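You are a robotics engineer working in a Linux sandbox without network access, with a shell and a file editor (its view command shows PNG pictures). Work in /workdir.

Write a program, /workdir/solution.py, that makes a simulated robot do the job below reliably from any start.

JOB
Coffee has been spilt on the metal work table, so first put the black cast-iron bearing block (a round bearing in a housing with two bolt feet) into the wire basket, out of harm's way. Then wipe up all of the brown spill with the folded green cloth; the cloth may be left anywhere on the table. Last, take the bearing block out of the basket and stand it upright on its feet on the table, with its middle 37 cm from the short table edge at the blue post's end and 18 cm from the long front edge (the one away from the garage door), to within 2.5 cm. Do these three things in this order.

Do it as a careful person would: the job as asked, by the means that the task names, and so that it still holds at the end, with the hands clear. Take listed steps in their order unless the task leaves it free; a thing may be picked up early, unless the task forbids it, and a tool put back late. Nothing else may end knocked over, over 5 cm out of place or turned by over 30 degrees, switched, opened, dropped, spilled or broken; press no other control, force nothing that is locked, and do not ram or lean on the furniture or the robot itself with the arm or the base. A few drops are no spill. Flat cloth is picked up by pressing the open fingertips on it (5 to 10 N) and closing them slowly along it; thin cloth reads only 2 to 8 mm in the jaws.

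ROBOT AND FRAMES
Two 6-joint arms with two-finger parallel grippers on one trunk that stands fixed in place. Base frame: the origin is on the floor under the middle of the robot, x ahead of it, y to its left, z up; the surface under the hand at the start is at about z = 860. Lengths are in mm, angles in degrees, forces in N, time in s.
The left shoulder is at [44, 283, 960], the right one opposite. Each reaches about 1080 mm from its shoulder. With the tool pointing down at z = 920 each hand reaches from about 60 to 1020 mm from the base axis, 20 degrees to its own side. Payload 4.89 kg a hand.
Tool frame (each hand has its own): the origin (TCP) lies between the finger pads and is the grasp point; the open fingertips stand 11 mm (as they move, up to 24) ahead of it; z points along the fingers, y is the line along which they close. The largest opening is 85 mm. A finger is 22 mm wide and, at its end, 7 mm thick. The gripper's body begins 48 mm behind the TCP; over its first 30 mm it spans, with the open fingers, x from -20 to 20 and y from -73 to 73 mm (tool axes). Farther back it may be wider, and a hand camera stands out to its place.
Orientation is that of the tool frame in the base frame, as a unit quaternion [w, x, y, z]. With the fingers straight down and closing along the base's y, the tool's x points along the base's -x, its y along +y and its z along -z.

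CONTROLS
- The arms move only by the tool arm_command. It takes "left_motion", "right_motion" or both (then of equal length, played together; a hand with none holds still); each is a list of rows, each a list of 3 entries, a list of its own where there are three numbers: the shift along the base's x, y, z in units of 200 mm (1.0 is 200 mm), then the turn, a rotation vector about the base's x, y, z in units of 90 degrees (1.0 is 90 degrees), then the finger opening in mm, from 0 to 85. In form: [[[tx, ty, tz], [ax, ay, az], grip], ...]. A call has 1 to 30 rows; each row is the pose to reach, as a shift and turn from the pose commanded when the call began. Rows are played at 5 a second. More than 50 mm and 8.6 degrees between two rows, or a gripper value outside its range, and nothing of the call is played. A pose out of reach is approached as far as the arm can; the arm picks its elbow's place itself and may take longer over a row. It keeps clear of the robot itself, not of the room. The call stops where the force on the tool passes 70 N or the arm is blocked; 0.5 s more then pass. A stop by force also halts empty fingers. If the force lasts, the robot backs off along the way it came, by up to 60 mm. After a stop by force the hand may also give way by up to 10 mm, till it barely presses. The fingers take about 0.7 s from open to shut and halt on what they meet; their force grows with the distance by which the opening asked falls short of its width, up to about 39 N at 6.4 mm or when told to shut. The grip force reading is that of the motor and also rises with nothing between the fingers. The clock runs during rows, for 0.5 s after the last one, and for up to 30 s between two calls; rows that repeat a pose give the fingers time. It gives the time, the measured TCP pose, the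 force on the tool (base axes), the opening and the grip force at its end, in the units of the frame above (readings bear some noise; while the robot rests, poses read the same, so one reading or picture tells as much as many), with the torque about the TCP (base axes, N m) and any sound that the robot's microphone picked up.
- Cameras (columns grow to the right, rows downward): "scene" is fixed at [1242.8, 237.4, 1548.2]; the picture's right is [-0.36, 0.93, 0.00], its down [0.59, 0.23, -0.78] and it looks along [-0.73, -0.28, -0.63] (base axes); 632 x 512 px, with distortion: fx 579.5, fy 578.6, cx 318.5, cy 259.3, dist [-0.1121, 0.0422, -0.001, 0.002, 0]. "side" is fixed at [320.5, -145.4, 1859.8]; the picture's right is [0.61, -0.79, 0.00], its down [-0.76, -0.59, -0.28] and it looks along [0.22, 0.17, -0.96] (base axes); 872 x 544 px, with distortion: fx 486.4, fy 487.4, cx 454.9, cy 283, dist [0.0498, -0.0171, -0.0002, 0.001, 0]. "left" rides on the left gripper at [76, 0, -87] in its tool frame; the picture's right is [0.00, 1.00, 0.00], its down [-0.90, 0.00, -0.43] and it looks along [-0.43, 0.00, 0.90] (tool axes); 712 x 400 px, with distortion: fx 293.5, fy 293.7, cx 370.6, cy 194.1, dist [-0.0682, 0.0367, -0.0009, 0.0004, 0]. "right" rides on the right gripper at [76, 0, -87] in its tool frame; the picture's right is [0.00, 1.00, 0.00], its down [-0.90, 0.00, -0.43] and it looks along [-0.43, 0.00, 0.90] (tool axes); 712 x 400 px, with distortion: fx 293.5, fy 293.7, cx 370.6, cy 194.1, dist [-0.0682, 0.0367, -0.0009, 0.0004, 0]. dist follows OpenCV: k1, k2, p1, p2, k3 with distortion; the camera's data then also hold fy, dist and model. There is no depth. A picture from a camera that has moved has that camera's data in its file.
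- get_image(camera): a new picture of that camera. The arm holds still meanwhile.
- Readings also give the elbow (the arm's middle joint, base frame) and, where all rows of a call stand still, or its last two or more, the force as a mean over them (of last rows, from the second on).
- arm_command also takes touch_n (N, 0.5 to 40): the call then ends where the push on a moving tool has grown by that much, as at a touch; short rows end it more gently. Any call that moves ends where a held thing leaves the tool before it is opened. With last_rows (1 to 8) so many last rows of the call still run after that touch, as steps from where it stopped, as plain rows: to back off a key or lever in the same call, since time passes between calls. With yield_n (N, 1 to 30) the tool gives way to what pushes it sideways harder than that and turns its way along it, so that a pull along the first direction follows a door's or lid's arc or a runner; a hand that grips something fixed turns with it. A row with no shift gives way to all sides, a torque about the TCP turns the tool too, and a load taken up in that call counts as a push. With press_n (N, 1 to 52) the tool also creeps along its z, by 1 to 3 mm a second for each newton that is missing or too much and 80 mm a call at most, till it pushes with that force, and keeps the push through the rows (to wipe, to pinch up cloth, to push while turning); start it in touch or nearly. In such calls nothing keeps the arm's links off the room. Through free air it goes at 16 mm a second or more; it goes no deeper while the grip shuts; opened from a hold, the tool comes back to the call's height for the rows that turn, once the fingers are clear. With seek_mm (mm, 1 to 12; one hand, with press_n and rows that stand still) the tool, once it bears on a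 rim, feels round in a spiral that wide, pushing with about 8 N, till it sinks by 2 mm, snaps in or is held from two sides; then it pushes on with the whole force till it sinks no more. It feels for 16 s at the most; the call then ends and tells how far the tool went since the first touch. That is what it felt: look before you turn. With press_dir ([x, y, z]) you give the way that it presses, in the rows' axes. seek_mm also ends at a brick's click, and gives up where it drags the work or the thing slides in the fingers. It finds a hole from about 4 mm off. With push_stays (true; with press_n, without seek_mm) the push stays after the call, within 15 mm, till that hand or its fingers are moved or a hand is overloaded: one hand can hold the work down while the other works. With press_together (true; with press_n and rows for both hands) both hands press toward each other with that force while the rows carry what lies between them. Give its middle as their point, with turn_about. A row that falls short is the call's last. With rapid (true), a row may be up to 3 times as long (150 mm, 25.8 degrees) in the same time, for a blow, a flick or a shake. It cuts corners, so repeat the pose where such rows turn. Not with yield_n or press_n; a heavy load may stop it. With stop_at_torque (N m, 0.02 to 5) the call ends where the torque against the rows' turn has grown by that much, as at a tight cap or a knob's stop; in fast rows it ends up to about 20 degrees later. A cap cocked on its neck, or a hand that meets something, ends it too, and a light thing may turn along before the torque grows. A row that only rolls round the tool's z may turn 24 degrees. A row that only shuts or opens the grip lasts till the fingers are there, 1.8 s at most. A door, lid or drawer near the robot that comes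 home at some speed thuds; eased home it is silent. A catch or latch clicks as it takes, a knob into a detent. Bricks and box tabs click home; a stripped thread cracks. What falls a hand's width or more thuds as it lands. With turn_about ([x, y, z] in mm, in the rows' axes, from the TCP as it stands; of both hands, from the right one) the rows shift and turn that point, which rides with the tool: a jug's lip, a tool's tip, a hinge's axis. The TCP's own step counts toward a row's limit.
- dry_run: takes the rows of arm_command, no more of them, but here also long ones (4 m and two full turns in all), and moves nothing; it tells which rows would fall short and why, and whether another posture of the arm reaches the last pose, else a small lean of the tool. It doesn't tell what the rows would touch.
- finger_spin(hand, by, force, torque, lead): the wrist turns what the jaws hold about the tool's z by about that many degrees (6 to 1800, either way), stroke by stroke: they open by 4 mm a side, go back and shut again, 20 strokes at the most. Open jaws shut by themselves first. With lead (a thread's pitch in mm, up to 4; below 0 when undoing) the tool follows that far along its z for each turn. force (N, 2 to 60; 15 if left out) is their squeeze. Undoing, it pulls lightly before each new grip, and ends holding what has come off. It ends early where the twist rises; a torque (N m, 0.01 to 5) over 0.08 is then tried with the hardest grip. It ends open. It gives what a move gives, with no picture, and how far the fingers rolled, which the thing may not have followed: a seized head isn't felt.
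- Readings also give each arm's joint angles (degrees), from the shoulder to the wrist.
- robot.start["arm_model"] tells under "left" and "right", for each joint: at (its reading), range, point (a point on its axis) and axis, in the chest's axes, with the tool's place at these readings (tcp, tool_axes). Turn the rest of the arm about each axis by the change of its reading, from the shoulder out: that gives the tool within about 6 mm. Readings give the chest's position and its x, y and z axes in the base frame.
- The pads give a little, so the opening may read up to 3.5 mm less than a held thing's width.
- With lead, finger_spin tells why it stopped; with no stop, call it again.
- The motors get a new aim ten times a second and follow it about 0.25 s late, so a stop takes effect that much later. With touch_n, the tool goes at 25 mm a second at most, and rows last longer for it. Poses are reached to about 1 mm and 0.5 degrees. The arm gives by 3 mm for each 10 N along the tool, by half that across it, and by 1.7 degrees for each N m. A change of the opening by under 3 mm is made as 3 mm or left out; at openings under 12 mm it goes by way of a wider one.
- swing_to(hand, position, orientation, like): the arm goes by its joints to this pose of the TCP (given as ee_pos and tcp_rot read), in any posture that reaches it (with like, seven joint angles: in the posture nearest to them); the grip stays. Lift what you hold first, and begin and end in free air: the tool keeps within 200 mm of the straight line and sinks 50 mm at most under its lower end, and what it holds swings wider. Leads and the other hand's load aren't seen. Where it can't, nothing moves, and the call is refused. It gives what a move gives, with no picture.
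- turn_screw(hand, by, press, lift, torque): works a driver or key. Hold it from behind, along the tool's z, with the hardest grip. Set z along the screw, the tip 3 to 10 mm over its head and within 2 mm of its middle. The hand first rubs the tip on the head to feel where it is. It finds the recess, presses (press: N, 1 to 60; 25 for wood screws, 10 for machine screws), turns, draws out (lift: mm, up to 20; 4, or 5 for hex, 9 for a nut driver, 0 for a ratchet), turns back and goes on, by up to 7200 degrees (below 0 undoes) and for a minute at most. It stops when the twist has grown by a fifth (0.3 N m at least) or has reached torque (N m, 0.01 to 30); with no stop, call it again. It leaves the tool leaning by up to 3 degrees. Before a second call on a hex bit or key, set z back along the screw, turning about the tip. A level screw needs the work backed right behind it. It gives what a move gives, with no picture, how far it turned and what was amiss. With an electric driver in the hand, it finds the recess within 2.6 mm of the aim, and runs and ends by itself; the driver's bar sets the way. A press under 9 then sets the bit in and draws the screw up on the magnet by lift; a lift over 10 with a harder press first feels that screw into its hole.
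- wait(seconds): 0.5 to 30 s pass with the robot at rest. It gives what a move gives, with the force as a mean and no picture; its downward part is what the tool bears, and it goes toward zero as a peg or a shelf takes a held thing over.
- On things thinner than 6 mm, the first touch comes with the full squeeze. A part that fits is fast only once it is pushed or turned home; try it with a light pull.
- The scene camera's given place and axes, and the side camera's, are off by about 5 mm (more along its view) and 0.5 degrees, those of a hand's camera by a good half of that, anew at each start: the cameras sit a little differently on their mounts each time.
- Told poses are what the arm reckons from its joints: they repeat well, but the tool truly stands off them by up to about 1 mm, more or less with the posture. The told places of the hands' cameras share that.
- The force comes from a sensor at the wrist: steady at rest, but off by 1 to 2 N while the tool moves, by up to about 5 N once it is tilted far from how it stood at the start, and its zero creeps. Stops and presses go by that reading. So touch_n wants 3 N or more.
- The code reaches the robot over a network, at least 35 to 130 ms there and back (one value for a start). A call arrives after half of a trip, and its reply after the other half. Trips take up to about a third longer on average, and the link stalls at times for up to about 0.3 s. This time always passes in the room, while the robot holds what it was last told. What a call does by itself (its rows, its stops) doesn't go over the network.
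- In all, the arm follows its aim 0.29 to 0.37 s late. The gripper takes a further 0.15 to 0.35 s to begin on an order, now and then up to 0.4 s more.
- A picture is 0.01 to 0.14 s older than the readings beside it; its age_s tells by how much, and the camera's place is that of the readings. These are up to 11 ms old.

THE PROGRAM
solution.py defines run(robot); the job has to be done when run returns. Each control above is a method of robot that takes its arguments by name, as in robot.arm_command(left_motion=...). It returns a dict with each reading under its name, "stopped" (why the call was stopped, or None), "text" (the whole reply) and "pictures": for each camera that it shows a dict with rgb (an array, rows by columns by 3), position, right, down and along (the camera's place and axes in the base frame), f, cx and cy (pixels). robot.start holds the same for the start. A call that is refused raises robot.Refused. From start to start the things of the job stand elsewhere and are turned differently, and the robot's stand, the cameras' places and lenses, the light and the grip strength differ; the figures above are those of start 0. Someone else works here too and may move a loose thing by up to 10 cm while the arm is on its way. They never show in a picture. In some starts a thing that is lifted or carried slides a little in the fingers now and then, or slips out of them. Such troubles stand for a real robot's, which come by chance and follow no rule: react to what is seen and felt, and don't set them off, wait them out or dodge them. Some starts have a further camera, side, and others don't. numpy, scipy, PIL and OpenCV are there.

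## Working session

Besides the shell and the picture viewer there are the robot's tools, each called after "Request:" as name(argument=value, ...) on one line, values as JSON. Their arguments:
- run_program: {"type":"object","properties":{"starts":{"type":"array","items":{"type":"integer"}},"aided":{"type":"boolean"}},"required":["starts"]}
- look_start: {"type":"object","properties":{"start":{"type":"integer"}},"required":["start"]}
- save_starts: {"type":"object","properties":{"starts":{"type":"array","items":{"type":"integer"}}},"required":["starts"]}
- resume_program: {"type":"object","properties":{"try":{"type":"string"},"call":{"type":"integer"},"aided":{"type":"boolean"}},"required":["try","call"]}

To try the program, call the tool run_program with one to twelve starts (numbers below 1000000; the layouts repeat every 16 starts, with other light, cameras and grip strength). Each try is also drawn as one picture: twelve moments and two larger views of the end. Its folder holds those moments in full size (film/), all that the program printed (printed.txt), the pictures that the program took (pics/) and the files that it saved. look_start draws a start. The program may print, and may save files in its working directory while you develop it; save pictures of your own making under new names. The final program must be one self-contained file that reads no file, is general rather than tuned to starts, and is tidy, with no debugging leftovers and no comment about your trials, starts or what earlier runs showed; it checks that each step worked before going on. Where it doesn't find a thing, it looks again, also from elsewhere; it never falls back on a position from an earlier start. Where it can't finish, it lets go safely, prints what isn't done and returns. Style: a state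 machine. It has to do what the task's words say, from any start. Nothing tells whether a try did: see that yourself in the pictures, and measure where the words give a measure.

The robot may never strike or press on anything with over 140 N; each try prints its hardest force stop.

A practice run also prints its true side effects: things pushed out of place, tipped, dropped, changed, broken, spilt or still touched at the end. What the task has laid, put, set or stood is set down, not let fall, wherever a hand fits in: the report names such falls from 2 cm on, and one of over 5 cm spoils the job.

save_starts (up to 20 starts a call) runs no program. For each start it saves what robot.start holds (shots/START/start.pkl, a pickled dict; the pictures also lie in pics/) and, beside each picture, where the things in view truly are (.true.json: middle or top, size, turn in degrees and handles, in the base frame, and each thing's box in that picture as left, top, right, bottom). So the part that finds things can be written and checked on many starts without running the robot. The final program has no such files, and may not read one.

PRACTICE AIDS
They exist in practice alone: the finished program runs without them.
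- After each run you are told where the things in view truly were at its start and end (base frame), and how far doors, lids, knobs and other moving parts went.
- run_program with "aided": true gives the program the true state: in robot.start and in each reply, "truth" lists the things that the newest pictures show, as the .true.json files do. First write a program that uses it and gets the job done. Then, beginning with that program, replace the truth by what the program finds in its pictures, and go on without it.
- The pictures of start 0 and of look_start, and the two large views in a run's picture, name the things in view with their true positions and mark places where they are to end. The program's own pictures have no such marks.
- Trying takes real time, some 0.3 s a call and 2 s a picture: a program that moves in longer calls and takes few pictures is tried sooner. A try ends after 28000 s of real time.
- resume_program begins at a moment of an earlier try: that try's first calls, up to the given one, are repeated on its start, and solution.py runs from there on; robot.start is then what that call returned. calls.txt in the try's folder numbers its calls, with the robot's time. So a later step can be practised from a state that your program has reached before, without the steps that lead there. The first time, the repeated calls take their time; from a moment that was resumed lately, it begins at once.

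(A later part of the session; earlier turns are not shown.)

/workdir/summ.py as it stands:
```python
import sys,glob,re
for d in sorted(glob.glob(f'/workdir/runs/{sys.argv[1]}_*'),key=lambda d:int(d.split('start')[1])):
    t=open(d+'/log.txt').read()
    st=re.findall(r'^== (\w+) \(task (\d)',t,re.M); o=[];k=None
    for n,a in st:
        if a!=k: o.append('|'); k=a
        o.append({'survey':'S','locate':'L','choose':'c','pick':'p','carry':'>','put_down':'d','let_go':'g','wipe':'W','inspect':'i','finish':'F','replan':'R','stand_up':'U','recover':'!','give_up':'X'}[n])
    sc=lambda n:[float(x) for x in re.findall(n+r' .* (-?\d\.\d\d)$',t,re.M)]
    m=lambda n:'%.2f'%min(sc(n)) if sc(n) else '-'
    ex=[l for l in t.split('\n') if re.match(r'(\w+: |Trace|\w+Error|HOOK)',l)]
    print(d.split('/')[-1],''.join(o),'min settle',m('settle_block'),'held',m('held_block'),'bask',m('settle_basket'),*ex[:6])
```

```bash
cd /workdir && python3 summ.py 011; wc -l src/*.py; ls runs
```

```text
011_start0 |SLcp>R>dgcp>gLc!SLc!SLc!SLc!SLc!SLc!SLc!SLc!SLc!SLc!X min settle 0.35 held 0.68 bask 0.76 choose: found no way to move the block choose: found no way to move the block choose: found no way to move the block choose: found no way to move the block choose: found no way to move the block choose: found no way to move the block
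011_start1 |SLcp>gSLcp>dgc|Wi|LcpSLcpSSLcpSLcpSSLcp>R>dgcpSLcp>dgcF min settle 0.68 held 0.69 bask 0.59
011_start5 |SLcp>R>R>R>R>R>R>R>dgcp>R>R>dgc!SLc!SLc!SLc!SLc!SLc!SLc!SLc!SLc!SLc!X min settle 0.69 held 0.61 bask 0.81 choose: found no way to move the block choose: found no way to move the block choose: found no way to move the block choose: found no way to move the block choose: found no way to move the block choose: found no way to move the block
011_start6 |SLcp>g!SLc!SLc!SLc!SLc!SLc!SLc!SLc!SLc!SLc!X min settle 0.67 held 0.73 bask 0.74 let_go: the left hand didn't arrive (None) choose: found no way to move the block choose: found no way to move the block choose: found no way to move the block choose: found no way to move the block choose: found no way to move the block
  176 src/a_base.py
  165 src/b_view.py
  194 src/c_find.py
  370 src/d_plan.py
   78 src/e_body.py
  377 src/f_job.py
   58 src/z_dev.py
 1418 total
002_start0
003_start0
004_start0
005_start15
005_start5
006_start5
007_start0
007_start5
008_start14
009_start18
009_start19
009_start20
009_start22
009_start23
009_start27
009_start31
009_start41
010_start15
011_start0
011_start1
011_start5
011_start6
```

```bash
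cd /workdir && cat src/f_job.py
```

```text
# ---------------------------------------------------------------- the job

PARKED = {"right": camera_pose([480, -640, 1340], 75, 48), "left": camera_pose([470, 480, 1320], -80, 60)}
SURVEYS = [("right", (530, -380, 1400), 14), ("right", (540, -170, 1380), 12),
           ("left", (600, 90, 1280), 14), ("left", (560, 260, 1330), 8)]
SURVEY_SHIFTS = np.array([(0, 0, 0), (-50, -60, 10), (30, 50, -30)])
TASKS = ["put the bearing block into the basket", "wipe up the spill", "stand the bearing block on its spot"]
STOW, WIPE, STAND = range(3)
CARRY_SPEED = 110.0
SURE_BLOCK, LIKELY_BLOCK, SURE_BASKET = 0.55, 0.45, 0.55


def other(hand):
    return HANDS[1 - HANDS.index(hand)]


class Job:
    """The state machine. Each state is a method that checks its own result and returns the next state."""

    def __init__(self, robot):
        self.robot, self.body = robot, Body(robot)
        self.task = STOW
        self.room = None
        self.block = None       # the block's pose, where it is known
        self.hints = []         # places to look for it
        self.set_down = False   # whether it was last left by a gentle touch
        self.grasp = None       # the planned hold
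        self.hold = None        # the tool's real pose in the block's frame, while it is held
        self.way = []           # the block's poses still to go through
        self.unloaded = 0.0     # the force reading before the block was lifted
        self.righting = False   # whether the grasp is to stand a lying block up
        self.surveys = 0

    def run(self):
        state, visits = self.survey, {}
        limits = {self.survey: 10, self.recover: 10, self.wipe: 8}
        while state is not None:
            visits[state] = visits.get(state, 0) + 1
            if visits[state] > limits.get(state, 40):
                state = self.give_up
            try:
                state = state()
            except (Setback, self.robot.Refused) as setback:
                print(f"{state.__name__}: {setback}")
                state = None if state == self.give_up else self.recover

    # ------------------------------------------------------------ getting about

    def travel(self, hand, target):
        """Brings an empty hand to a pose, the other one being out of the way."""
        body = self.body
        for mover, aim in ((other(hand), PARKED[other(hand)]), (hand, target)):
            now = body.tool(mover)
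            if distance(now, aim) < 5 and angle(now, aim) < 2:
                continue
            way = [aim] if self.room is None else free_way(
                self.room, body.arms[mover], now, aim, body.width(mover), self.block, body.trails[mover])
            if way is None:
                raise Setback(f"no free way for the {mover} hand")
            for corner in way:
                body.go(mover, corner)

    def look(self, hand):
        """A view for finding the block, with the bail's black grip masked out."""
        return self.body.look(hand).behind(self.room.bail_balls())

    def look_at(self, spot, wish):
        """A close view of a spot from a free place with a clear sight; wish(yaw, pitch) adds to a view's cost."""
        options = [(hand, yaw, pitch, far) for hand in HANDS for yaw in range(-180, 180, 20)
                   for pitch in (10, 25, 40) for far in (260, 330, 400)]
        costs = []
        for hand, yaw, pitch, far in options:
            tool = aimed_pose(spot, far, yaw, pitch)
            sight = np.linspace(apply(tool, [CAMERA_AT])[0], spot, 30)
            free = self.room.hand_room(self.body.arms[hand], tool[None], 85)[0]
            hidden = 12 * max(0, 35 - self.room.gap(sight[sight[:, 2] > TABLE_Z + 110]).min())
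            effort = 0.25 * distance(self.body.tool(hand), tool) + 0.5 * angle(self.body.tool(hand), tool)
            costs.append(far + hidden + effort + wish(yaw, pitch) if free > 30 else np.inf)
        if np.isinf(min(costs)):
            raise Setback("no place to look from")
        hand, yaw, pitch, far = options[int(np.argmin(costs))]
        self.travel(hand, aimed_pose(spot, far, yaw, pitch))
        return self.look(hand), yaw

    def basket_moved(self, view):
        """Whether a view shows the basket clearly elsewhere than it was; if so, its new place is noted."""
        known = self.room.basket
        basket, score = settle_basket([view], known)
        if score < SURE_BASKET:
            basket, score = find_basket([view], self.room.table)
        turned = abs(np.sin(np.radians(heading(basket[:3, 0]) - heading(known[:3, 0]))))
        moved = score > SURE_BASKET and max(distance(basket, known), BAIL_HALF * turned) > 14
        self.room.basket = basket if moved else known
        return moved

    def ground(self, point):
        return float(self.room.ground(point))

    # ------------------------------------------------------------ finding things

    def survey(self):
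        """Looks over the table from above, each time from somewhat other places."""
        if self.room is None:
            for hand in HANDS:
                tool = self.body.tool(hand)
                self.body.go(hand, shifted(tool, max(0, 1200 - tool[2, 3]) * UP))
        shift = SURVEY_SHIFTS[self.surveys % len(SURVEY_SHIFTS)]
        self.surveys += 1
        views = []
        for hand, place, pitch in SURVEYS:
            self.travel(hand, camera_pose(place + shift, 0, pitch))
            self.body.grip(hand, 85)
            views.append(self.body.look(hand))
        table = find_table(views) if self.room is None else self.room.table
        if table is None:
            return self.survey
        basket, score = find_basket(views, table)
        cloths = [cloth for cloth in (find_cloth(view, table) for view in views[::-1]) if cloth is not None]
        if score < SURE_BASKET or not cloths:
            return self.survey
        self.room = Room(table, basket, cloths[0], find_spill(views[2], table))
        views = [view.behind(self.room.bail_balls()) for view in views]
        grid = level_grid(table, np.arange(0, 560, 4.0), np.arange(-1000, 0, 4.0), TABLE_Z + 25)
        fits = [search_block([view for view in views if view.sees(dark)] or views, dark, self.ground(dark))
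                for dark in dark_spots(views, grid, 8)]
        self.hints = [fit[0][:3, 3] for fit in sorted(fits, key=lambda fit: -fit[1])[:3]]
        return self.wipe if self.task == WIPE else self.locate

    def locate(self):
        """Looks closely, from two sides, where the block is thought to be."""
        if not self.hints:
            return self.survey
        spot = self.hints.pop(0)
        first, first_yaw = self.look_at(spot, lambda yaw, pitch: 2 * abs(pitch - 25))
        steps = np.arange(-160, 161, 4.0)
        darks = dark_spots([first], level_grid(pose(spot), steps, steps, TABLE_Z + 25), 4)
        block, score = max((search_block([first], dark, self.ground(dark)) for dark in darks),
                           key=lambda fit: fit[1], default=(None, 0))
        if score < LIKELY_BLOCK:
            return self.locate
        axis = heading(block[:3, 0])
        second, _ = self.look_at(block[:3, 3], lambda yaw, pitch: 4 * (40 - pitch) + 150 * abs(
            np.sin(np.radians(yaw - axis))) + 200 * max(0, np.cos(np.radians(yaw - first_yaw)) - 0.4))
        block, score = search_block([first, second], block[:3, 3], self.ground(block[:3, 3]))
        if score < SURE_BLOCK:
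            return self.locate
        self.block = block
        return self.choose

    # ------------------------------------------------------------ moving the block

    def choose(self):
        """Judges where the block is, and plans its next move."""
        room, block, arms = self.room, self.block, self.body.arms
        self.hints = [block[:3, 3]]
        room.open_lane(block)
        stowed = self.task == STOW and room.in_basket(block)
        if stowed and self.set_down:
            self.task = WIPE
            return self.wipe
        if self.task == STAND and stands(block, 8) and np.linalg.norm((block[:3, 3] - room.spot)[:2]) < 9:
            return self.finish
        rooms = {hand: righting_room(room, arms, hand, block[None])[0] for hand in HANDS} if lies(block) else {}
        self.righting = max(rooms.values(), default=0) > 4
        if self.righting:
            self.grasp = righting_grasp(max(rooms, key=rooms.get), block)
            return self.pick
        for leans in ((40,), (25, 10), (52, -15)):
            if self.plan_way(grasps_of(block, leans), self.goal_cost):
                return self.pick
        if stowed:
            self.task = WIPE
            return self.wipe
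        raise Setback("found no way to move the block")

    def goal_cost(self, rests):
        """How good resting poses are for the present task; a lying block first goes where it can be stood up."""
        room, centres = self.room, rests[:, :3, 3]
        if self.task == STOW and (not lies(self.block) or room.in_basket(self.block)):
            off_middle = np.linalg.norm((centres - room.basket[:3, 3])[:, :2], axis=1)
            return np.where(room.in_basket(rests), 3 * off_middle, np.inf)
        if not lies(self.block):
            miss = np.linalg.norm((centres - room.spot)[:, :2], axis=1)
            return np.where(miss < 0.75 * STEP, miss, np.inf)
        free, places = np.zeros(len(rests)), room.harbours(rests)
        for hand in HANDS:
            free[places] = np.maximum(free[places], in_chunks(
                lambda part: righting_room(room, self.body.arms, hand, part), rests[places]))
        return 300 * tightness(free, 8, 16)

    def plan_way(self, grasps, goal_cost):
        planner = CarryPlanner(self.room, self.body.arms, self.block, grasps, held=self.hold is not None)
        plan = planner.plan(goal_cost)
        if plan is None:
            return False
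        self.grasp, way = plan
        if self.task == STAND and np.linalg.norm((way[-1, :3, 3] - self.room.spot)[:2]) < STEP:
            way[-1, :2, 3] = self.room.spot[:2]
        self.way = planner.straightened(self.grasp, way)
        return True

    def pick(self):
        """Comes up to the block, looking on the way whether it is still there, and grips it."""
        body, grasp, hand, planned = self.body, self.grasp, self.grasp.hand, self.block
        standoff = backed(planned @ grasp.tool, STANDOFF)
        self.travel(hand, standoff)
        body.grip(hand, grasp.opening)
        if self.room.wall_gap(planned[:3, 3]) < 120 and self.basket_moved(body.look(other(hand))):
            return self.survey
        for back in (55, 0):
            block, score = settle_block([self.look(hand)], self.block, self.ground(self.block[:3, 3]))
            if score < LIKELY_BLOCK or distance(block, planned) > 12 or angle(block, planned) > 14:
                body.go(hand, standoff, 100)
                self.block = block if score > SURE_BLOCK else None
                return self.choose if score > SURE_BLOCK and back else self.locate
            self.block = block
            target = backed(block @ grasp.tool, back)
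            body.move(hand, target, 80) if back else body.move(hand, target, 25, touch_n=6)
            if distance(body.tool(hand), target) > 6:
                body.go(hand, standoff, 100)
                return self.locate
        body.grip(hand, 0)
        self.hold, self.set_down = np.linalg.inv(self.block) @ body.tool(hand), False
        self.unloaded = body.lift_force(hand)
        if abs(body.width(hand) - grasp.width) > 5:
            return self.let_go
        return self.stand_up if self.righting else self.carry

    def carry(self):
        """Takes the block along its way leg by leg, watching the basket and how the block sits in the fingers."""
        body, hand = self.body, self.grasp.hand
        while self.way:
            before = self.block
            stopped = body.move(hand, self.way.pop(0) @ self.grasp.tool, CARRY_SPEED)
            self.block = body.tool(hand) @ np.linalg.inv(self.hold)
            self.hints = [(before[:3, 3] + 2 * self.block[:3, 3]) / 3]
            if body.width(hand) < 15 or self.unloaded - body.lift_force(hand) < 3:
                return self.let_go
            block, score = held_block(self.look(hand), body.tool(hand), self.block)
            if score > LIKELY_BLOCK:
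                self.block, self.hold = block, np.linalg.inv(block) @ body.tool(hand)
            slid = distance(self.hold, self.grasp.tool) > 5 or angle(self.hold, self.grasp.tool) > 7
            loose = abs(body.width(hand) - self.grasp.width) > 5
            entering = self.task == STOW and self.way and not self.room.in_basket(self.block)
            if stopped or slid or loose or (entering and self.basket_moved(body.look(other(hand)))):
                return self.replan
        return self.put_down

    def replan(self):
        """Plans anew with the hold as it is now: to the goal if that is near, else to a place to grip again."""
        held = Grasp(self.grasp.hand, self.hold, self.body.width(self.grasp.hand), self.grasp.opening)

        def cost(rests):
            return np.minimum(self.goal_cost(rests), np.where(self.room.harbours(rests) | self.room.in_basket(rests), 400, np.inf))

        if not self.plan_way([held], cost):
            self.grasp = held
        return self.carry

    def put_down(self):
        """Lowers the block till the table or the basket's floor takes its weight."""
        body, hand = self.body, self.grasp.hand
        tool = body.tool(hand)
        height = apply(self.block, BLOCK_CORNERS)[:, 2].min() - self.ground(self.block[:3, 3])
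        if height > 10:
            body.move(hand, shifted(tool, (7 - height) * UP), 60)
        self.set_down = bool(body.move(hand, shifted(tool, -(height + 12) * UP), 10, touch_n=4))
        self.set_down = self.set_down and body.width(hand) > 15
        self.block = body.tool(hand) @ np.linalg.inv(self.hold)
        self.hints = [self.block[:3, 3]]
        return self.let_go

    def stand_up(self):
        """Rolls a lying block onto its feet."""
        body, hand = self.body, self.grasp.hand
        tools = [step[0] @ self.hold for step in righting_way(self.block[None])]
        self.set_down = not body.play(hand, along_way(tools, 8.0, 5.0)[1:])
        self.block = body.tool(hand) @ np.linalg.inv(self.hold)
        self.hints = [self.block[:3, 3]]
        return self.let_go

    def let_go(self):
        """Opens the fingers, draws back along them and sees how the block was left."""
        body, hand = self.body, self.grasp.hand
        self.hold = None
        body.grip(hand, self.grasp.opening)
        backs = np.array([backed(body.tool(hand), back) for back in np.linspace(10, STANDOFF, 13)])
        rooms = self.room.hand_room(body.arms[hand], backs, self.grasp.opening)
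        free = np.cumprod(rooms > min(2, rooms[0] - 2)).sum()
        body.go(hand, backs[free - 1], 100)
        block, score = settle_block([self.look(hand)], self.block, self.ground(self.block[:3, 3]))
        self.set_down = self.set_down and distance(block, self.block) < 20
        self.block = block if self.set_down and score > SURE_BLOCK and not self.righting else None
        if not self.set_down and self.room.wall_gap(block[:3, 3]) < 100:
            return self.survey
        return self.locate if self.block is None else self.choose

    # ------------------------------------------------------------ wiping

    def cloth_place(self, wish):
        """The place nearest to a wished one where the cloth lies on the table and touches nothing."""
        room = self.room
        places = wish + lattice(120, 6)
        pad = box(np.linspace(-1, 1, 7), np.linspace(-1, 1, 7), [0]) * [*CLOTH_HALF, 0] @ room.cloth[:3, :3].T
        points = places[:, None] + pad
        free = np.minimum.reduce([room.wall_gap(points) - 20, room.crowd_gap(points) - 15, room.edge_gap(points)])
        return places[np.argmax(np.minimum(free.min(1), 0))]

    def wipe(self):
        """Presses the fingertips on the cloth and slides it to the spill, round over it and away again."""
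        body, room = self.body, self.room
        if len(room.spill) == 0:
            return self.inspect
        middle = (room.spill.max(0) + room.spill.min(0)) / 2
        over = pose(UP * (CLOTH_HEIGHT + tip_reach(85)), tool_turn(0, 0))
        ends = shifted(over, np.array([middle, room.cloth[:3, 3]]))
        hand = "left" if body.arms["left"].solve(ends)[0].min() > 20 else "right"
        self.travel(hand, shifted(over, room.cloth[:3, 3] + 150 * UP))
        body.grip(hand, 85)
        for height in (60, 12):
            cloth = find_cloth(body.look(hand), room.table)
            if cloth is None:
                return self.survey
            room.cloth = cloth
            body.go(hand, shifted(over, cloth[:3, 3] + height * UP), 120)
        if body.move(hand, shifted(over, room.cloth[:3, 3] - 10 * UP), 15, touch_n=5):
            circle = [middle + 32 * turn(yaw * UP)[0] for yaw in range(-90, 631, 30)]
            aside = apply(room.table, [[170, -115, 0]])[0]
            corners = [shifted(over, self.cloth_place(place)) for place in [middle] + circle + [middle, aside]]
            strokes = along_way([body.tool(hand)] + corners, 18.0)[1:]
            for first in range(0, len(strokes), 28):
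                rows = np.concatenate([[body.tool(hand)] * 2, strokes[first:first + 28]])
                rows[:, 2, 3] = rows[0, 2, 3]
                if body.play(hand, rows, press_n=11):
                    break
            room.cloth = pose([*body.tool(hand)[:2, 3], TABLE_Z], room.cloth[:3, :3])
        body.go(hand, shifted(body.tool(hand), 150 * UP))
        return self.inspect

    def inspect(self):
        """Looks for what is left of the spill, and at the cloth and the basket."""
        room = self.room
        middle = room.spill.mean(0) if len(room.spill) else room.spot
        self.travel("left", camera_pose([middle[0] - 60, middle[1] + 30, 1260], 0, 8))
        view = self.body.look("left")
        cloth = find_cloth(view, room.table)
        if cloth is None:
            return self.survey
        room.cloth = cloth
        left = find_spill(view, room.table)
        room.spill = left[(room.cloth_gap(left) > 8) & (room.wall_gap(left) > 0)]
        if len(room.spill):
            return self.wipe
        self.task = STAND
        return self.survey if self.basket_moved(self.body.look("right")) else self.locate

    # ------------------------------------------------------------ ending

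    def recover(self):
        """After a setback: puts down what is held and looks at everything anew."""
        return self.survey if self.hold is None else self.put_down

    def finish(self):
        self.task = len(TASKS)
        self.travel("left", PARKED["left"])
        print("Done.")

    def give_up(self):
        print("Not done: " + "; ".join(TASKS[self.task:]))
        if self.hold is not None:
            self.put_down()
            self.let_go()
        self.travel("left", PARKED["left"])


def run(robot):
    Job(robot).run()
```

```bash
cd /workdir && cat src/d_plan.py src/e_body.py
```

```text
# ---------------------------------------------------------------- the room

SPOT = np.array([180.0, -370.0, 0.0])
FREE_DEPTH = ((-860.0, -800.0), (275.0, 340.0))
BLOCK_ENDS = box([-55, 0, 55], [0], [-25])
BLOCK_BALLS = np.array([(x, y, -23, 10) for x in (-53, 53) for y in (-7, 7)]
                       + [(x, 0, -20, 13) for x in (-36, -12, 12, 36)]
                       + [(x, 0, z, 13) for x in (-17, 17) for z in (-3, 15)] + [(0, 0, 18, 13), (0, 8, 0, 13)], float)


def rectangle_gap(x, y, half):
    """Signed distance from a rectangle's border, below 0 inside."""
    dx, dy = np.abs(x) - half[0], np.abs(y) - half[1]
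    return np.minimum(np.maximum(dx, dy), 0) + np.sqrt(np.maximum(dx, 0) ** 2 + np.maximum(dy, 0) ** 2)


def coordinates(frame, points):
    return np.moveaxis(to_local(frame, points).astype(np.float32), -1, 0)


def length(*parts):
    return np.sqrt(sum(part ** 2 for part in parts))


class Room:
    """What has been found so far, and how much room it leaves."""

    def __init__(self, table, basket, cloth, spill):
        self.table, self.basket, self.cloth, self.spill = table, basket, cloth, spill
        self.spot = apply(table, [SPOT])[0]
        self.lane = None

    def wall_gap(self, points):
        """Level distance from the basket's walls, below 0 inside."""
        x, y, _ = coordinates(self.basket, points)
        return rectangle_gap(x, y, BASKET_HALF)

    def ground(self, points):
        """The height of the table, or of the basket's floor, under points."""
        height = points[..., 2] - (coordinates(self.basket, points)[2] - BASKET_FLOOR) / self.basket[2, 2]
        return np.where(self.wall_gap(points) < 0, height, TABLE_Z)

    def edge_gap(self, points):
        """Level distance from the table's front and short edges, below 0 beyond them."""
        x, y, _ = coordinates(self.table, points)
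        return np.minimum(x, -y)

    def crowd_gap(self, points):
        """Level distance from the crowded back of the table."""
        x, y, _ = coordinates(self.table, points)
        return np.interp(y, *FREE_DEPTH) - x

    def cloth_gap(self, points):
        x, y, _ = coordinates(self.cloth, points)
        return rectangle_gap(x, y, CLOTH_HALF)

    def spill_gap(self, points):
        if len(self.spill) == 0:
            return np.full(points.shape[:-1], np.inf)
        centre = self.spill.mean(0)
        return length(*np.moveaxis(points - centre, -1, 0)[:2]) - np.linalg.norm(self.spill - centre, axis=1).max()

    def gap(self, points):
        """Distance from the basket's wires, the cloth and the things at the back of the table."""
        x, y, z = coordinates(self.basket, points)
        walls = length(rectangle_gap(x, y, BASKET_HALF), np.maximum(z - BASKET_RIM, 0)) - 3
        bail = length(rectangle_gap(x, np.maximum(z, 0), (BAIL_HALF - 20, BAIL_HEIGHT - 20)) - 20, y) - 4
        grip = length(np.maximum(np.abs(x) - 50, 0), y, z - BAIL_HEIGHT) - 8
        x, y, z = coordinates(self.table, points)
        heights, lane = np.where(x < 540, 70.0, 220.0), -np.inf
        if self.lane is not None:
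            back, middle, half = self.lane
            lane = np.minimum(back - x, half - np.abs(y - middle))
            heights = np.where(lane > -95, 24.0, heights)
        crowd = np.maximum(lane, length(np.maximum(np.interp(y, *FREE_DEPTH) - x, 0), np.maximum(z - heights, 0)))
        cloth = length(np.maximum(self.cloth_gap(points), 0), np.maximum(z - CLOTH_HEIGHT, 0))
        return np.minimum.reduce([walls, bail, grip, crowd, cloth])

    def open_lane(self, block):
        """A block that stands among the things at the back has a free lane to the front and low neighbours."""
        corners = apply(block, BLOCK_CORNERS)
        x, y, _ = coordinates(self.table, corners)
        crowded = self.crowd_gap(corners).min() < 20
        self.lane = (x.max() + 26, (y.max() + y.min()) / 2, np.ptp(y) / 2 + 26) if crowded else None

    def bail_balls(self):
        """The bail's black grip, as balls that hide things."""
        centres = apply(self.basket, box(np.linspace(-48, 48, 13), [0], [BAIL_HEIGHT]))
        return np.column_stack([centres, np.full(len(centres), 13.0)])

    def in_basket(self, blocks):
        return self.wall_gap(apply(blocks, BLOCK_BALLS[:, :3])).max(-1) < 0

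    def harbours(self, blocks):
        """Whether the block may be put down there for a while."""
        centres, ends = blocks[:, :3, 3], apply(blocks, BLOCK_ENDS)
        free = np.minimum.reduce([self.crowd_gap(ends), self.spill_gap(ends), self.cloth_gap(ends), self.wall_gap(ends)])
        return (free.min(1) > 25) & (self.edge_gap(centres) > 80) & (np.linalg.norm(centres - self.spot, axis=1) > 70)

    def block_room(self, blocks):
        return (self.gap(apply(blocks, BLOCK_BALLS[:, :3])) - BLOCK_BALLS[:, 3]).min(-1)

    def hand_room(self, arm, tools, opening):
        """The least distance of hand and arm from anything; below 0 also where the arm can't reach."""
        spare, _, links = arm.solve(tools)
        room, reached = np.full(spare.shape, -50.0), spare > 10
        balls = np.vstack([finger_balls(opening), palm_balls(opening)])
        centres = np.concatenate([apply(tools[reached], balls[:, :3]), links[reached]], -2)
        radii = np.r_[balls[:, 3], np.full(links.shape[-2], ARM_RADIUS)]
        lowest = (centres[..., 2] - radii).min(-1) - self.ground(tools[reached][:, :3, 3])
        room[reached] = np.minimum((self.gap(centres) - radii).min(-1), 4 * lowest)
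        return room


# ---------------------------------------------------------------- grasps

STANDOFF = 130.0


class Grasp:
    """A hand's hold on the block: the tool's pose in the block's frame, the width there and the opening to come with."""

    def __init__(self, hand, tool, width, opening):
        self.hand, self.tool, self.width, self.opening = hand, tool, width, opening


def grasp_pose(centre, closing, down, lean, depth):
    """The tool with its jaws along one axis, leant about it away from a downward direction."""
    closing = np.array(closing, float)
    down = down - (down @ closing) * closing
    down /= np.linalg.norm(down)
    rotation = turn(-lean * closing) @ np.column_stack([np.cross(closing, down), closing, down])
    return backed(pose(centre, rotation), depth)


def stands(block, within=45):
    return block[2, 2] > np.cos(np.radians(within))


def lies(block):
    return abs(block[2, 1]) > np.cos(np.radians(45))


def levelled(block):
    """The rotation in which the block is carried: upright, or flat on the face that it lies on."""
    if lies(block):
        return turn(heading(block[:3, 0]) * UP) @ turn([ATTITUDES[1 if block[2, 1] > 0 else 2][0], 0, 0])
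    return turn((heading(block[:3, 1]) - 90) * UP)


def grasps_of(block, leans):
    """Holds across the housing's faces or, on a lying block, from its sole to its crown."""
    down = -levelled(block)[2]
    if lies(block):
        up = np.sign(block[2, 1])
        return [Grasp(hand, grasp_pose([0, 9 * up, -1.5], [0, 0, side], down, lean, 4), 61, 82)
                for hand in HANDS for side in (-1, 1) for lean in leans]
    return [Grasp(hand, grasp_pose([0, 4.5, 0], [0, side, 0], down, lean, 8), 31, 48)
            for hand in HANDS for side in (-1, 1) for lean in leans]


def access(room, arms, grasp, blocks):
    """The room that the open hand has on its way in to the block, and out again."""
    tools = blocks @ grasp.tool
    return np.min([room.hand_room(arms[grasp.hand], backed(tools, back), grasp.opening)
                   for back in np.linspace(0, STANDOFF, 9)], 0)


def righting_grasp(hand, block):
    """A hold on both sides of a lying block's round housing, half way between its upper face and its crown."""
    up = np.sign(block[2, 1])
    return Grasp(hand, grasp_pose([0, 10 * up, 14], [up, 0, 0], np.array([0, -up, -1.0]), 0, 0), 58, 80)


def righting_way(blocks):
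    """The poses of lying blocks as they roll over the lower edge of their soles onto their feet."""
    up = np.sign(blocks[0, 2, 1])
    roll = np.degrees(np.arctan2(blocks[0, 2, 1], blocks[0, 2, 2]))
    edge = np.array([0, -16 * up, -BORE_HEIGHT])
    return [blocks @ pose(edge, turn([-share * roll, 0, 0])) @ pose(-edge) for share in np.linspace(0, 1, 7)]


def righting_room(room, arms, hand, blocks):
    """The room that a hand has for standing lying blocks up where they lie."""
    grasp, way = righting_grasp(hand, blocks[0]), righting_way(blocks)
    free = [access(room, arms, grasp, way[0]), access(room, arms, grasp, way[-1]),
            room.block_room(way[-1]), room.edge_gap(way[-1][:, :3, 3]) - 45, room.wall_gap(blocks[:, :3, 3])]
    return np.min(free + [room.hand_room(arms[hand], step @ grasp.tool, grasp.width) for step in way[1:-1]], 0)


# ---------------------------------------------------------------- planning a carry

STEP, YAW_STEP = 16.0, 15.0
LIFTS = np.array([15.0, 29.0, 51.0, 73.0, 96.0, 112.0])
TURN_COST, LEG_COST, REGRASP_COST = 1.3, 60.0, 1500.0


def tightness(room, least, easy):
    """0 with ample room, 1 with the least that will do, infinite with less."""
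    return np.where(room < least, np.inf, np.clip((easy - room) / (easy - least), 0, 1) ** 2)


def block_cost(room, blocks):
    """What each mm costs with the block there: the more, the worse a slip would end or the less room it has."""
    centres = blocks[:, :3, 3]
    ends = apply(blocks, BLOCK_ENDS)
    height = centres[:, 2] + (BLOCK_CORNERS @ blocks[0, 2, :3]).min() - room.ground(ends).max(1)
    walls, high = room.wall_gap(ends), np.clip((height - 15) / 50, 0, 1)
    inside = walls.max(1) < 0
    brink = np.clip(1 - room.edge_gap(centres) / (60 + 50 * high), 0, 2) ** 2
    cost = 1 + 4 * high + 3 * (~inside & (walls.min(1) < 10)) + 25 * brink * ~inside
    cost += 2 * (room.spill_gap(ends).min(1) < 20) + 4 * (room.cloth_gap(ends).min(1) < 10)
    cost += 4 * high * (room.crowd_gap(ends).min(1) < 20) + 6 * tightness(room.block_room(blocks), 9, 22)
    return np.where(height < 10, np.inf, cost)


def hand_cost(room, arms, grasp, blocks):
    return 6 * tightness(room.hand_room(arms[grasp.hand], blocks @ grasp.tool, grasp.width), 6, 22)


def in_chunks(function, poses):
    return np.concatenate([np.zeros(0)] + [function(poses[k:k + 4000]) for k in range(0, len(poses), 4000)])


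class CarryPlanner:
    """Searches a lattice of block poses, one layer for each grasp, for the safest way to where it should rest."""

    def __init__(self, room, arms, block, grasps, held=False):
        self.room, self.arms, self.block, self.grasps, self.held = room, arms, block, grasps, held
        frame = pose([*room.basket[:2, 3], TABLE_Z], turn(heading(room.basket[:3, 0]) * UP))
        steps = np.arange(-44, 45) * STEP
        places = level_grid(frame, steps, steps, TABLE_Z)
        x, y, _ = coordinates(room.table, places)
        wanted = np.array([to_local(room.table, point) for point in (block[:3, 3], frame[:3, 3], room.spot)])
        cells = np.argwhere((x > -30) & (x < max(wanted[:, 0].max() + 20, 340))
                            & (y > wanted[:, 1].min() - 200) & (y < min(wanted[:, 1].max() + 110, 0)))
        yaws = np.arange(0, 360, YAW_STEP)
        level = levelled(block)
        turns = frame[:3, :3] @ turn((yaws - heading(level[:3, 0]))[:, None] * UP) @ level
        cell, lift, yaw = np.indices((len(cells), len(LIFTS), len(yaws))).reshape(3, -1)
        self.sole = -(BLOCK_CORNERS @ level[2]).min()
        poses = pose(places[tuple(cells[cell].T)] + (LIFTS[lift] + self.sole)[:, None] * UP, turns[yaw])
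        cost = in_chunks(lambda part: block_cost(room, part), poses)
        free = np.isfinite(cost)
        self.poses, self.index = poses[free], np.column_stack([cells[cell], lift, yaw])[free]
        self.costs = [cost[free] + in_chunks(lambda part: hand_cost(room, arms, grasp, part), self.poses)
                      for grasp in grasps]

    def links(self):
        """Pairs of neighbouring poses and the distances between them."""
        turns = int(360 / YAW_STEP)
        numbers = np.full((*(self.index[:, :2].max(0) + 2), len(LIFTS) + 1, turns), -1)
        numbers[tuple(self.index.T)] = np.arange(len(self.index))
        moves = [(x, y, 0, spin) for x, y in ((1, 0), (0, 1), (1, 1), (1, -1)) for spin in (-1, 0, 1)]
        pairs = []
        for move in moves + [(0, 0, 0, 1), (0, 0, 1, 0)]:
            x, y, lift, yaw = (self.index + move).T
            others = numbers[x, y, lift, yaw % turns]
            a = np.flatnonzero(others >= 0)
            shift = np.linalg.norm(self.poses[a, :3, 3] - self.poses[others[a], :3, 3], axis=1)
            pairs.append((a, others[a], np.hypot(shift, move[3] * YAW_STEP * TURN_COST)))
        return [np.concatenate(column) for column in zip(*pairs)]

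    def lowered(self, poses):
        centres = poses[..., :3, 3]
        return shifted(poses, (self.room.ground(centres) + self.sole - centres[..., 2])[..., None] * UP)

    def rest_cost(self, grasp, rests):
        room = np.minimum(access(self.room, self.arms, grasp, rests), self.room.block_room(rests) - 3)
        return 600 * tightness(room, 6, 20)

    def start_links(self, grasp, cost):
        """Lattice poses that the block can be brought to first, and at what cost."""
        start = pose(self.block[:3, 3], levelled(self.block))
        ease = 0 if self.held else 600 * tightness(access(self.room, self.arms, grasp, self.block[None])[0], 2, 16)
        offsets = self.poses[:, :3, 3] - start[:3, 3]
        aside, rise = length(*offsets.T[:2]), offsets[:, 2]
        near = np.flatnonzero((aside < 2.5 * STEP) & (rise > (-12 if self.held else 5)) & np.isfinite(cost))
        turned = np.linalg.norm(turn_between(start, self.poses[near]), axis=1) if len(near) else near
        effort = ease + 20 * aside[near] + 10 * turned + 8 * np.abs(rise[near])
        return near[turned < 32], effort[turned < 32]

    def plan(self, goal_cost):
        """The first grasp and the block's way with it, or None if there is no way.

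        goal_cost tells for resting poses what it costs to end there. Other grasps may take over on the way.
        """
        room, count = self.room, len(self.poses)
        a, b, lengths = self.links()
        low = np.flatnonzero(self.poses[:, 2, 3] - self.lowered(self.poses)[:, 2, 3] < 23)
        rests = self.lowered(self.poses[low])
        wish = goal_cost(rests)
        relay = room.harbours(rests) & (self.index[low, :2].sum(1) % 2 == 0) & (len(self.grasps) > 1)
        stations = len(self.grasps) * count + np.arange(len(low))
        source = len(self.grasps) * count + len(low)
        edges, ends = [], []
        for layer, (grasp, cost) in enumerate(zip(self.grasps, self.costs)):
            first = layer * count
            rest = np.full(len(low), np.inf)
            useful = (relay | np.isfinite(wish)) & np.isfinite(cost[low])
            rest[useful] = in_chunks(lambda part: self.rest_cost(grasp, part), rests[useful])
            near, effort = self.start_links(grasp, cost)
            edges += [(first + a, first + b, lengths * (cost[a] + cost[b]) / 2),
                      (stations[relay], first + low[relay], rest[relay] + REGRASP_COST / 2),
                      (np.full(len(near), source), first + near, effort + 1e5)]
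            ends.append((first + low, rest + wish))
        tails, heads, weights = [np.concatenate(column) for column in zip(*edges)]
        keep = np.isfinite(weights)
        graph = coo_matrix((weights[keep], (tails[keep], heads[keep])), shape=(source + 1,) * 2)
        totals, before = dijkstra(graph.tocsr(), directed=False, indices=source, return_predecessors=True)
        goals, extras = [np.concatenate(column) for column in zip(*ends)]
        if len(goals) == 0 or np.isinf(totals[goals] + extras).all():
            return None
        chain = [goals[np.argmin(totals[goals] + extras)]]
        while before[chain[0]] != source:
            chain.insert(0, before[chain[0]])
        layer = chain[0] // count
        legs = next((k for k, node in enumerate(chain) if node // count != layer), len(chain))
        return self.grasps[layer], self.poses[np.array(chain[:legs]) % count]

    def straightened(self, grasp, way):
        """The cheapest choice of corners out of a way's poses."""
        totals, before = [0.0], [0]
        for end in range(1, len(way)):
            legs = [between(way[start], way[end], 7.0, 4.0) for start in range(end)]
            poses = np.concatenate(legs)
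            costs = block_cost(self.room, poses) + hand_cost(self.room, self.arms, grasp, poses)
            means = [part.mean() for part in np.split(costs, np.cumsum([len(leg) for leg in legs])[:-1])]
            means[-1] = min(means[-1], 50.0)
            options = [totals[start] + LEG_COST + means[start] * (1 + np.hypot(
                distance(way[start], way[end]), TURN_COST * angle(way[start], way[end]))) for start in range(end)]
            totals.append(min(options))
            before.append(int(np.argmin(options)))
        corners = [len(way) - 1]
        while corners[0]:
            corners.insert(0, before[corners[0]])
        return [way[k] for k in corners]


# ---------------------------------------------------------------- planning an empty hand's way

def free_way(room, arm, start, target, opening, block, trail):
    """Corners of a short way for an empty hand that keeps clear of things, or None."""
    nodes = [start, target] + list(trail)
    for end in (start, target):
        nodes += [backed(end, 70), backed(end, 150)]
        nodes += [shifted(end, (height - end[2, 3]) * UP) for height in (1130, 1200) if height > end[2, 3]]
    for x, y in ((480, arm.base[1] / 2), (650, arm.base[1] / 4)):
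        nodes.append(pose([x, y, 1190], tool_turn(heading([x, y] - arm.base[:2]), 15)))

    def clearance(tools):
        free = room.hand_room(arm, tools, opening)
        if block is None:
            return free
        return np.minimum(free, np.linalg.norm(tools[:, :3, 3] - block[:3, 3], axis=1) - 85)

    rooms = clearance(np.array(nodes))
    lengths = np.zeros((len(nodes), len(nodes)))
    for i, j in zip(*np.triu_indices(len(nodes), 1)):
        least = clearance(between(nodes[i], nodes[j], 10.0, 4.0)).min()
        if least >= min(12, rooms[i] - 2 if i < 2 else 12, rooms[j] - 2 if j < 2 else 12):
            span = np.hypot(distance(nodes[i], nodes[j]), 3 * angle(nodes[i], nodes[j]))
            lengths[i, j] = 100 + span * (1 + 2 * np.clip(1 - least / 45, 0, 2))
    totals, before = dijkstra(lengths, directed=False, indices=1, return_predecessors=True)
    if np.isinf(totals[0]):
        return None
    way = [before[0]]
    while way[-1] != 1:
        way.append(before[way[-1]])
    return [nodes[k] for k in way]
# ---------------------------------------------------------------- moving and looking

class Setback(Exception):
    """A step didn't come out as it should."""


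class Body:
    """The robot's latest readings, its moves and its cameras."""

    def __init__(self, robot):
        self.robot, self.reading = robot, robot.start
        self.arms = {hand: Arm(robot.start, hand) for hand in HANDS}
        self.openings = dict.fromkeys(HANDS, 85.0)
        self.mounts = {hand: [] for hand in HANDS}
        self.trails = {hand: [] for hand in HANDS}

    def tool(self, hand):
        w, x, y, z = self.reading[hand + "_tcp_rot"]
        return pose(self.reading[hand + "_ee_pos"], Rotation.from_quat([x, y, z, w]).as_matrix())

    def width(self, hand):
        return float(np.clip(self.reading[hand + "_gripper_width"], 0, 85))

    def lift_force(self, hand):
        return float(self.reading[hand + "_contact_force"][2])

    def play(self, hand, poses, **options):
        """Runs through poses, one to a row, and tells why the robot stopped, if it did."""
        for first in range(0, len(poses), 30):
            now = self.tool(hand)
            rows = [[((aim[:3, 3] - now[:3, 3]) / 200).tolist(), (turn_between(now, aim) / 90).tolist(),
                     self.openings[hand]] for aim in poses[first:first + 30]]
            self.reading = self.robot.arm_command(**{hand + "_motion": rows}, **options)
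            if self.reading["stopped"]:
                break
        return self.reading["stopped"]

    def move(self, hand, target, speed=200.0, **options):
        """Goes straight to a pose, easing in and out."""
        start = self.tool(hand)
        self.trails[hand] = self.trails[hand][-5:] + [start]
        rows = max(distance(start, target) / (speed / 5), angle(start, target) / min(speed / 20, 7.5))
        count = int(np.ceil(rows)) + (0 if options else 2)
        paces = np.minimum(np.minimum(np.arange(count) + 1, count - np.arange(count)), 1 if options else 3)
        share = (np.cumsum(paces) / paces.sum())[:, None]
        poses = varied(start, share * np.r_[target[:3, 3] - start[:3, 3], turn_between(start, target)])
        return self.play(hand, poses, **options)

    def go(self, hand, target, speed=200.0):
        """A move through free air, which has to arrive."""
        stopped = self.move(hand, target, speed)
        if stopped or distance(self.tool(hand), target) > 10:
            raise Setback(f"the {hand} hand didn't arrive ({stopped})")

    def grip(self, hand, opening):
        if opening != self.openings[hand]:
            self.openings[hand] = float(opening)
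            self.play(hand, [self.tool(hand)] * 6)

    def balls(self, camera):
        """Both arms as balls that hide things from a camera."""
        balls = []
        for hand in HANDS:
            tool, own = self.tool(hand), hand == camera
            parts = np.vstack([finger_balls(self.width(hand)), palm_balls(self.width(hand))])
            parts = parts[parts[:, 0] < 45] if own else parts
            links = self.arms[hand].solve(tool)[2]
            balls += [np.column_stack([apply(tool, parts[:, :3]), parts[:, 3] + (2 if own else 15)]),
                      np.column_stack([links, np.full(len(links), ARM_RADIUS + 15)])]
        return np.vstack(balls)

    def look(self, camera):
        picture = self.robot.get_image(camera=camera)["pictures"][camera]
        tool, known = self.tool(camera), self.mounts[camera]
        if len(known) < 3 and self.width(camera) > 80:
            error = mount_error(picture, tool, self.width(camera))
            known += [] if error is None else [error]
        return View(picture, tool[:3, :3] @ np.median(known or [np.zeros(3)], 0)).behind(self.balls(camera))
```

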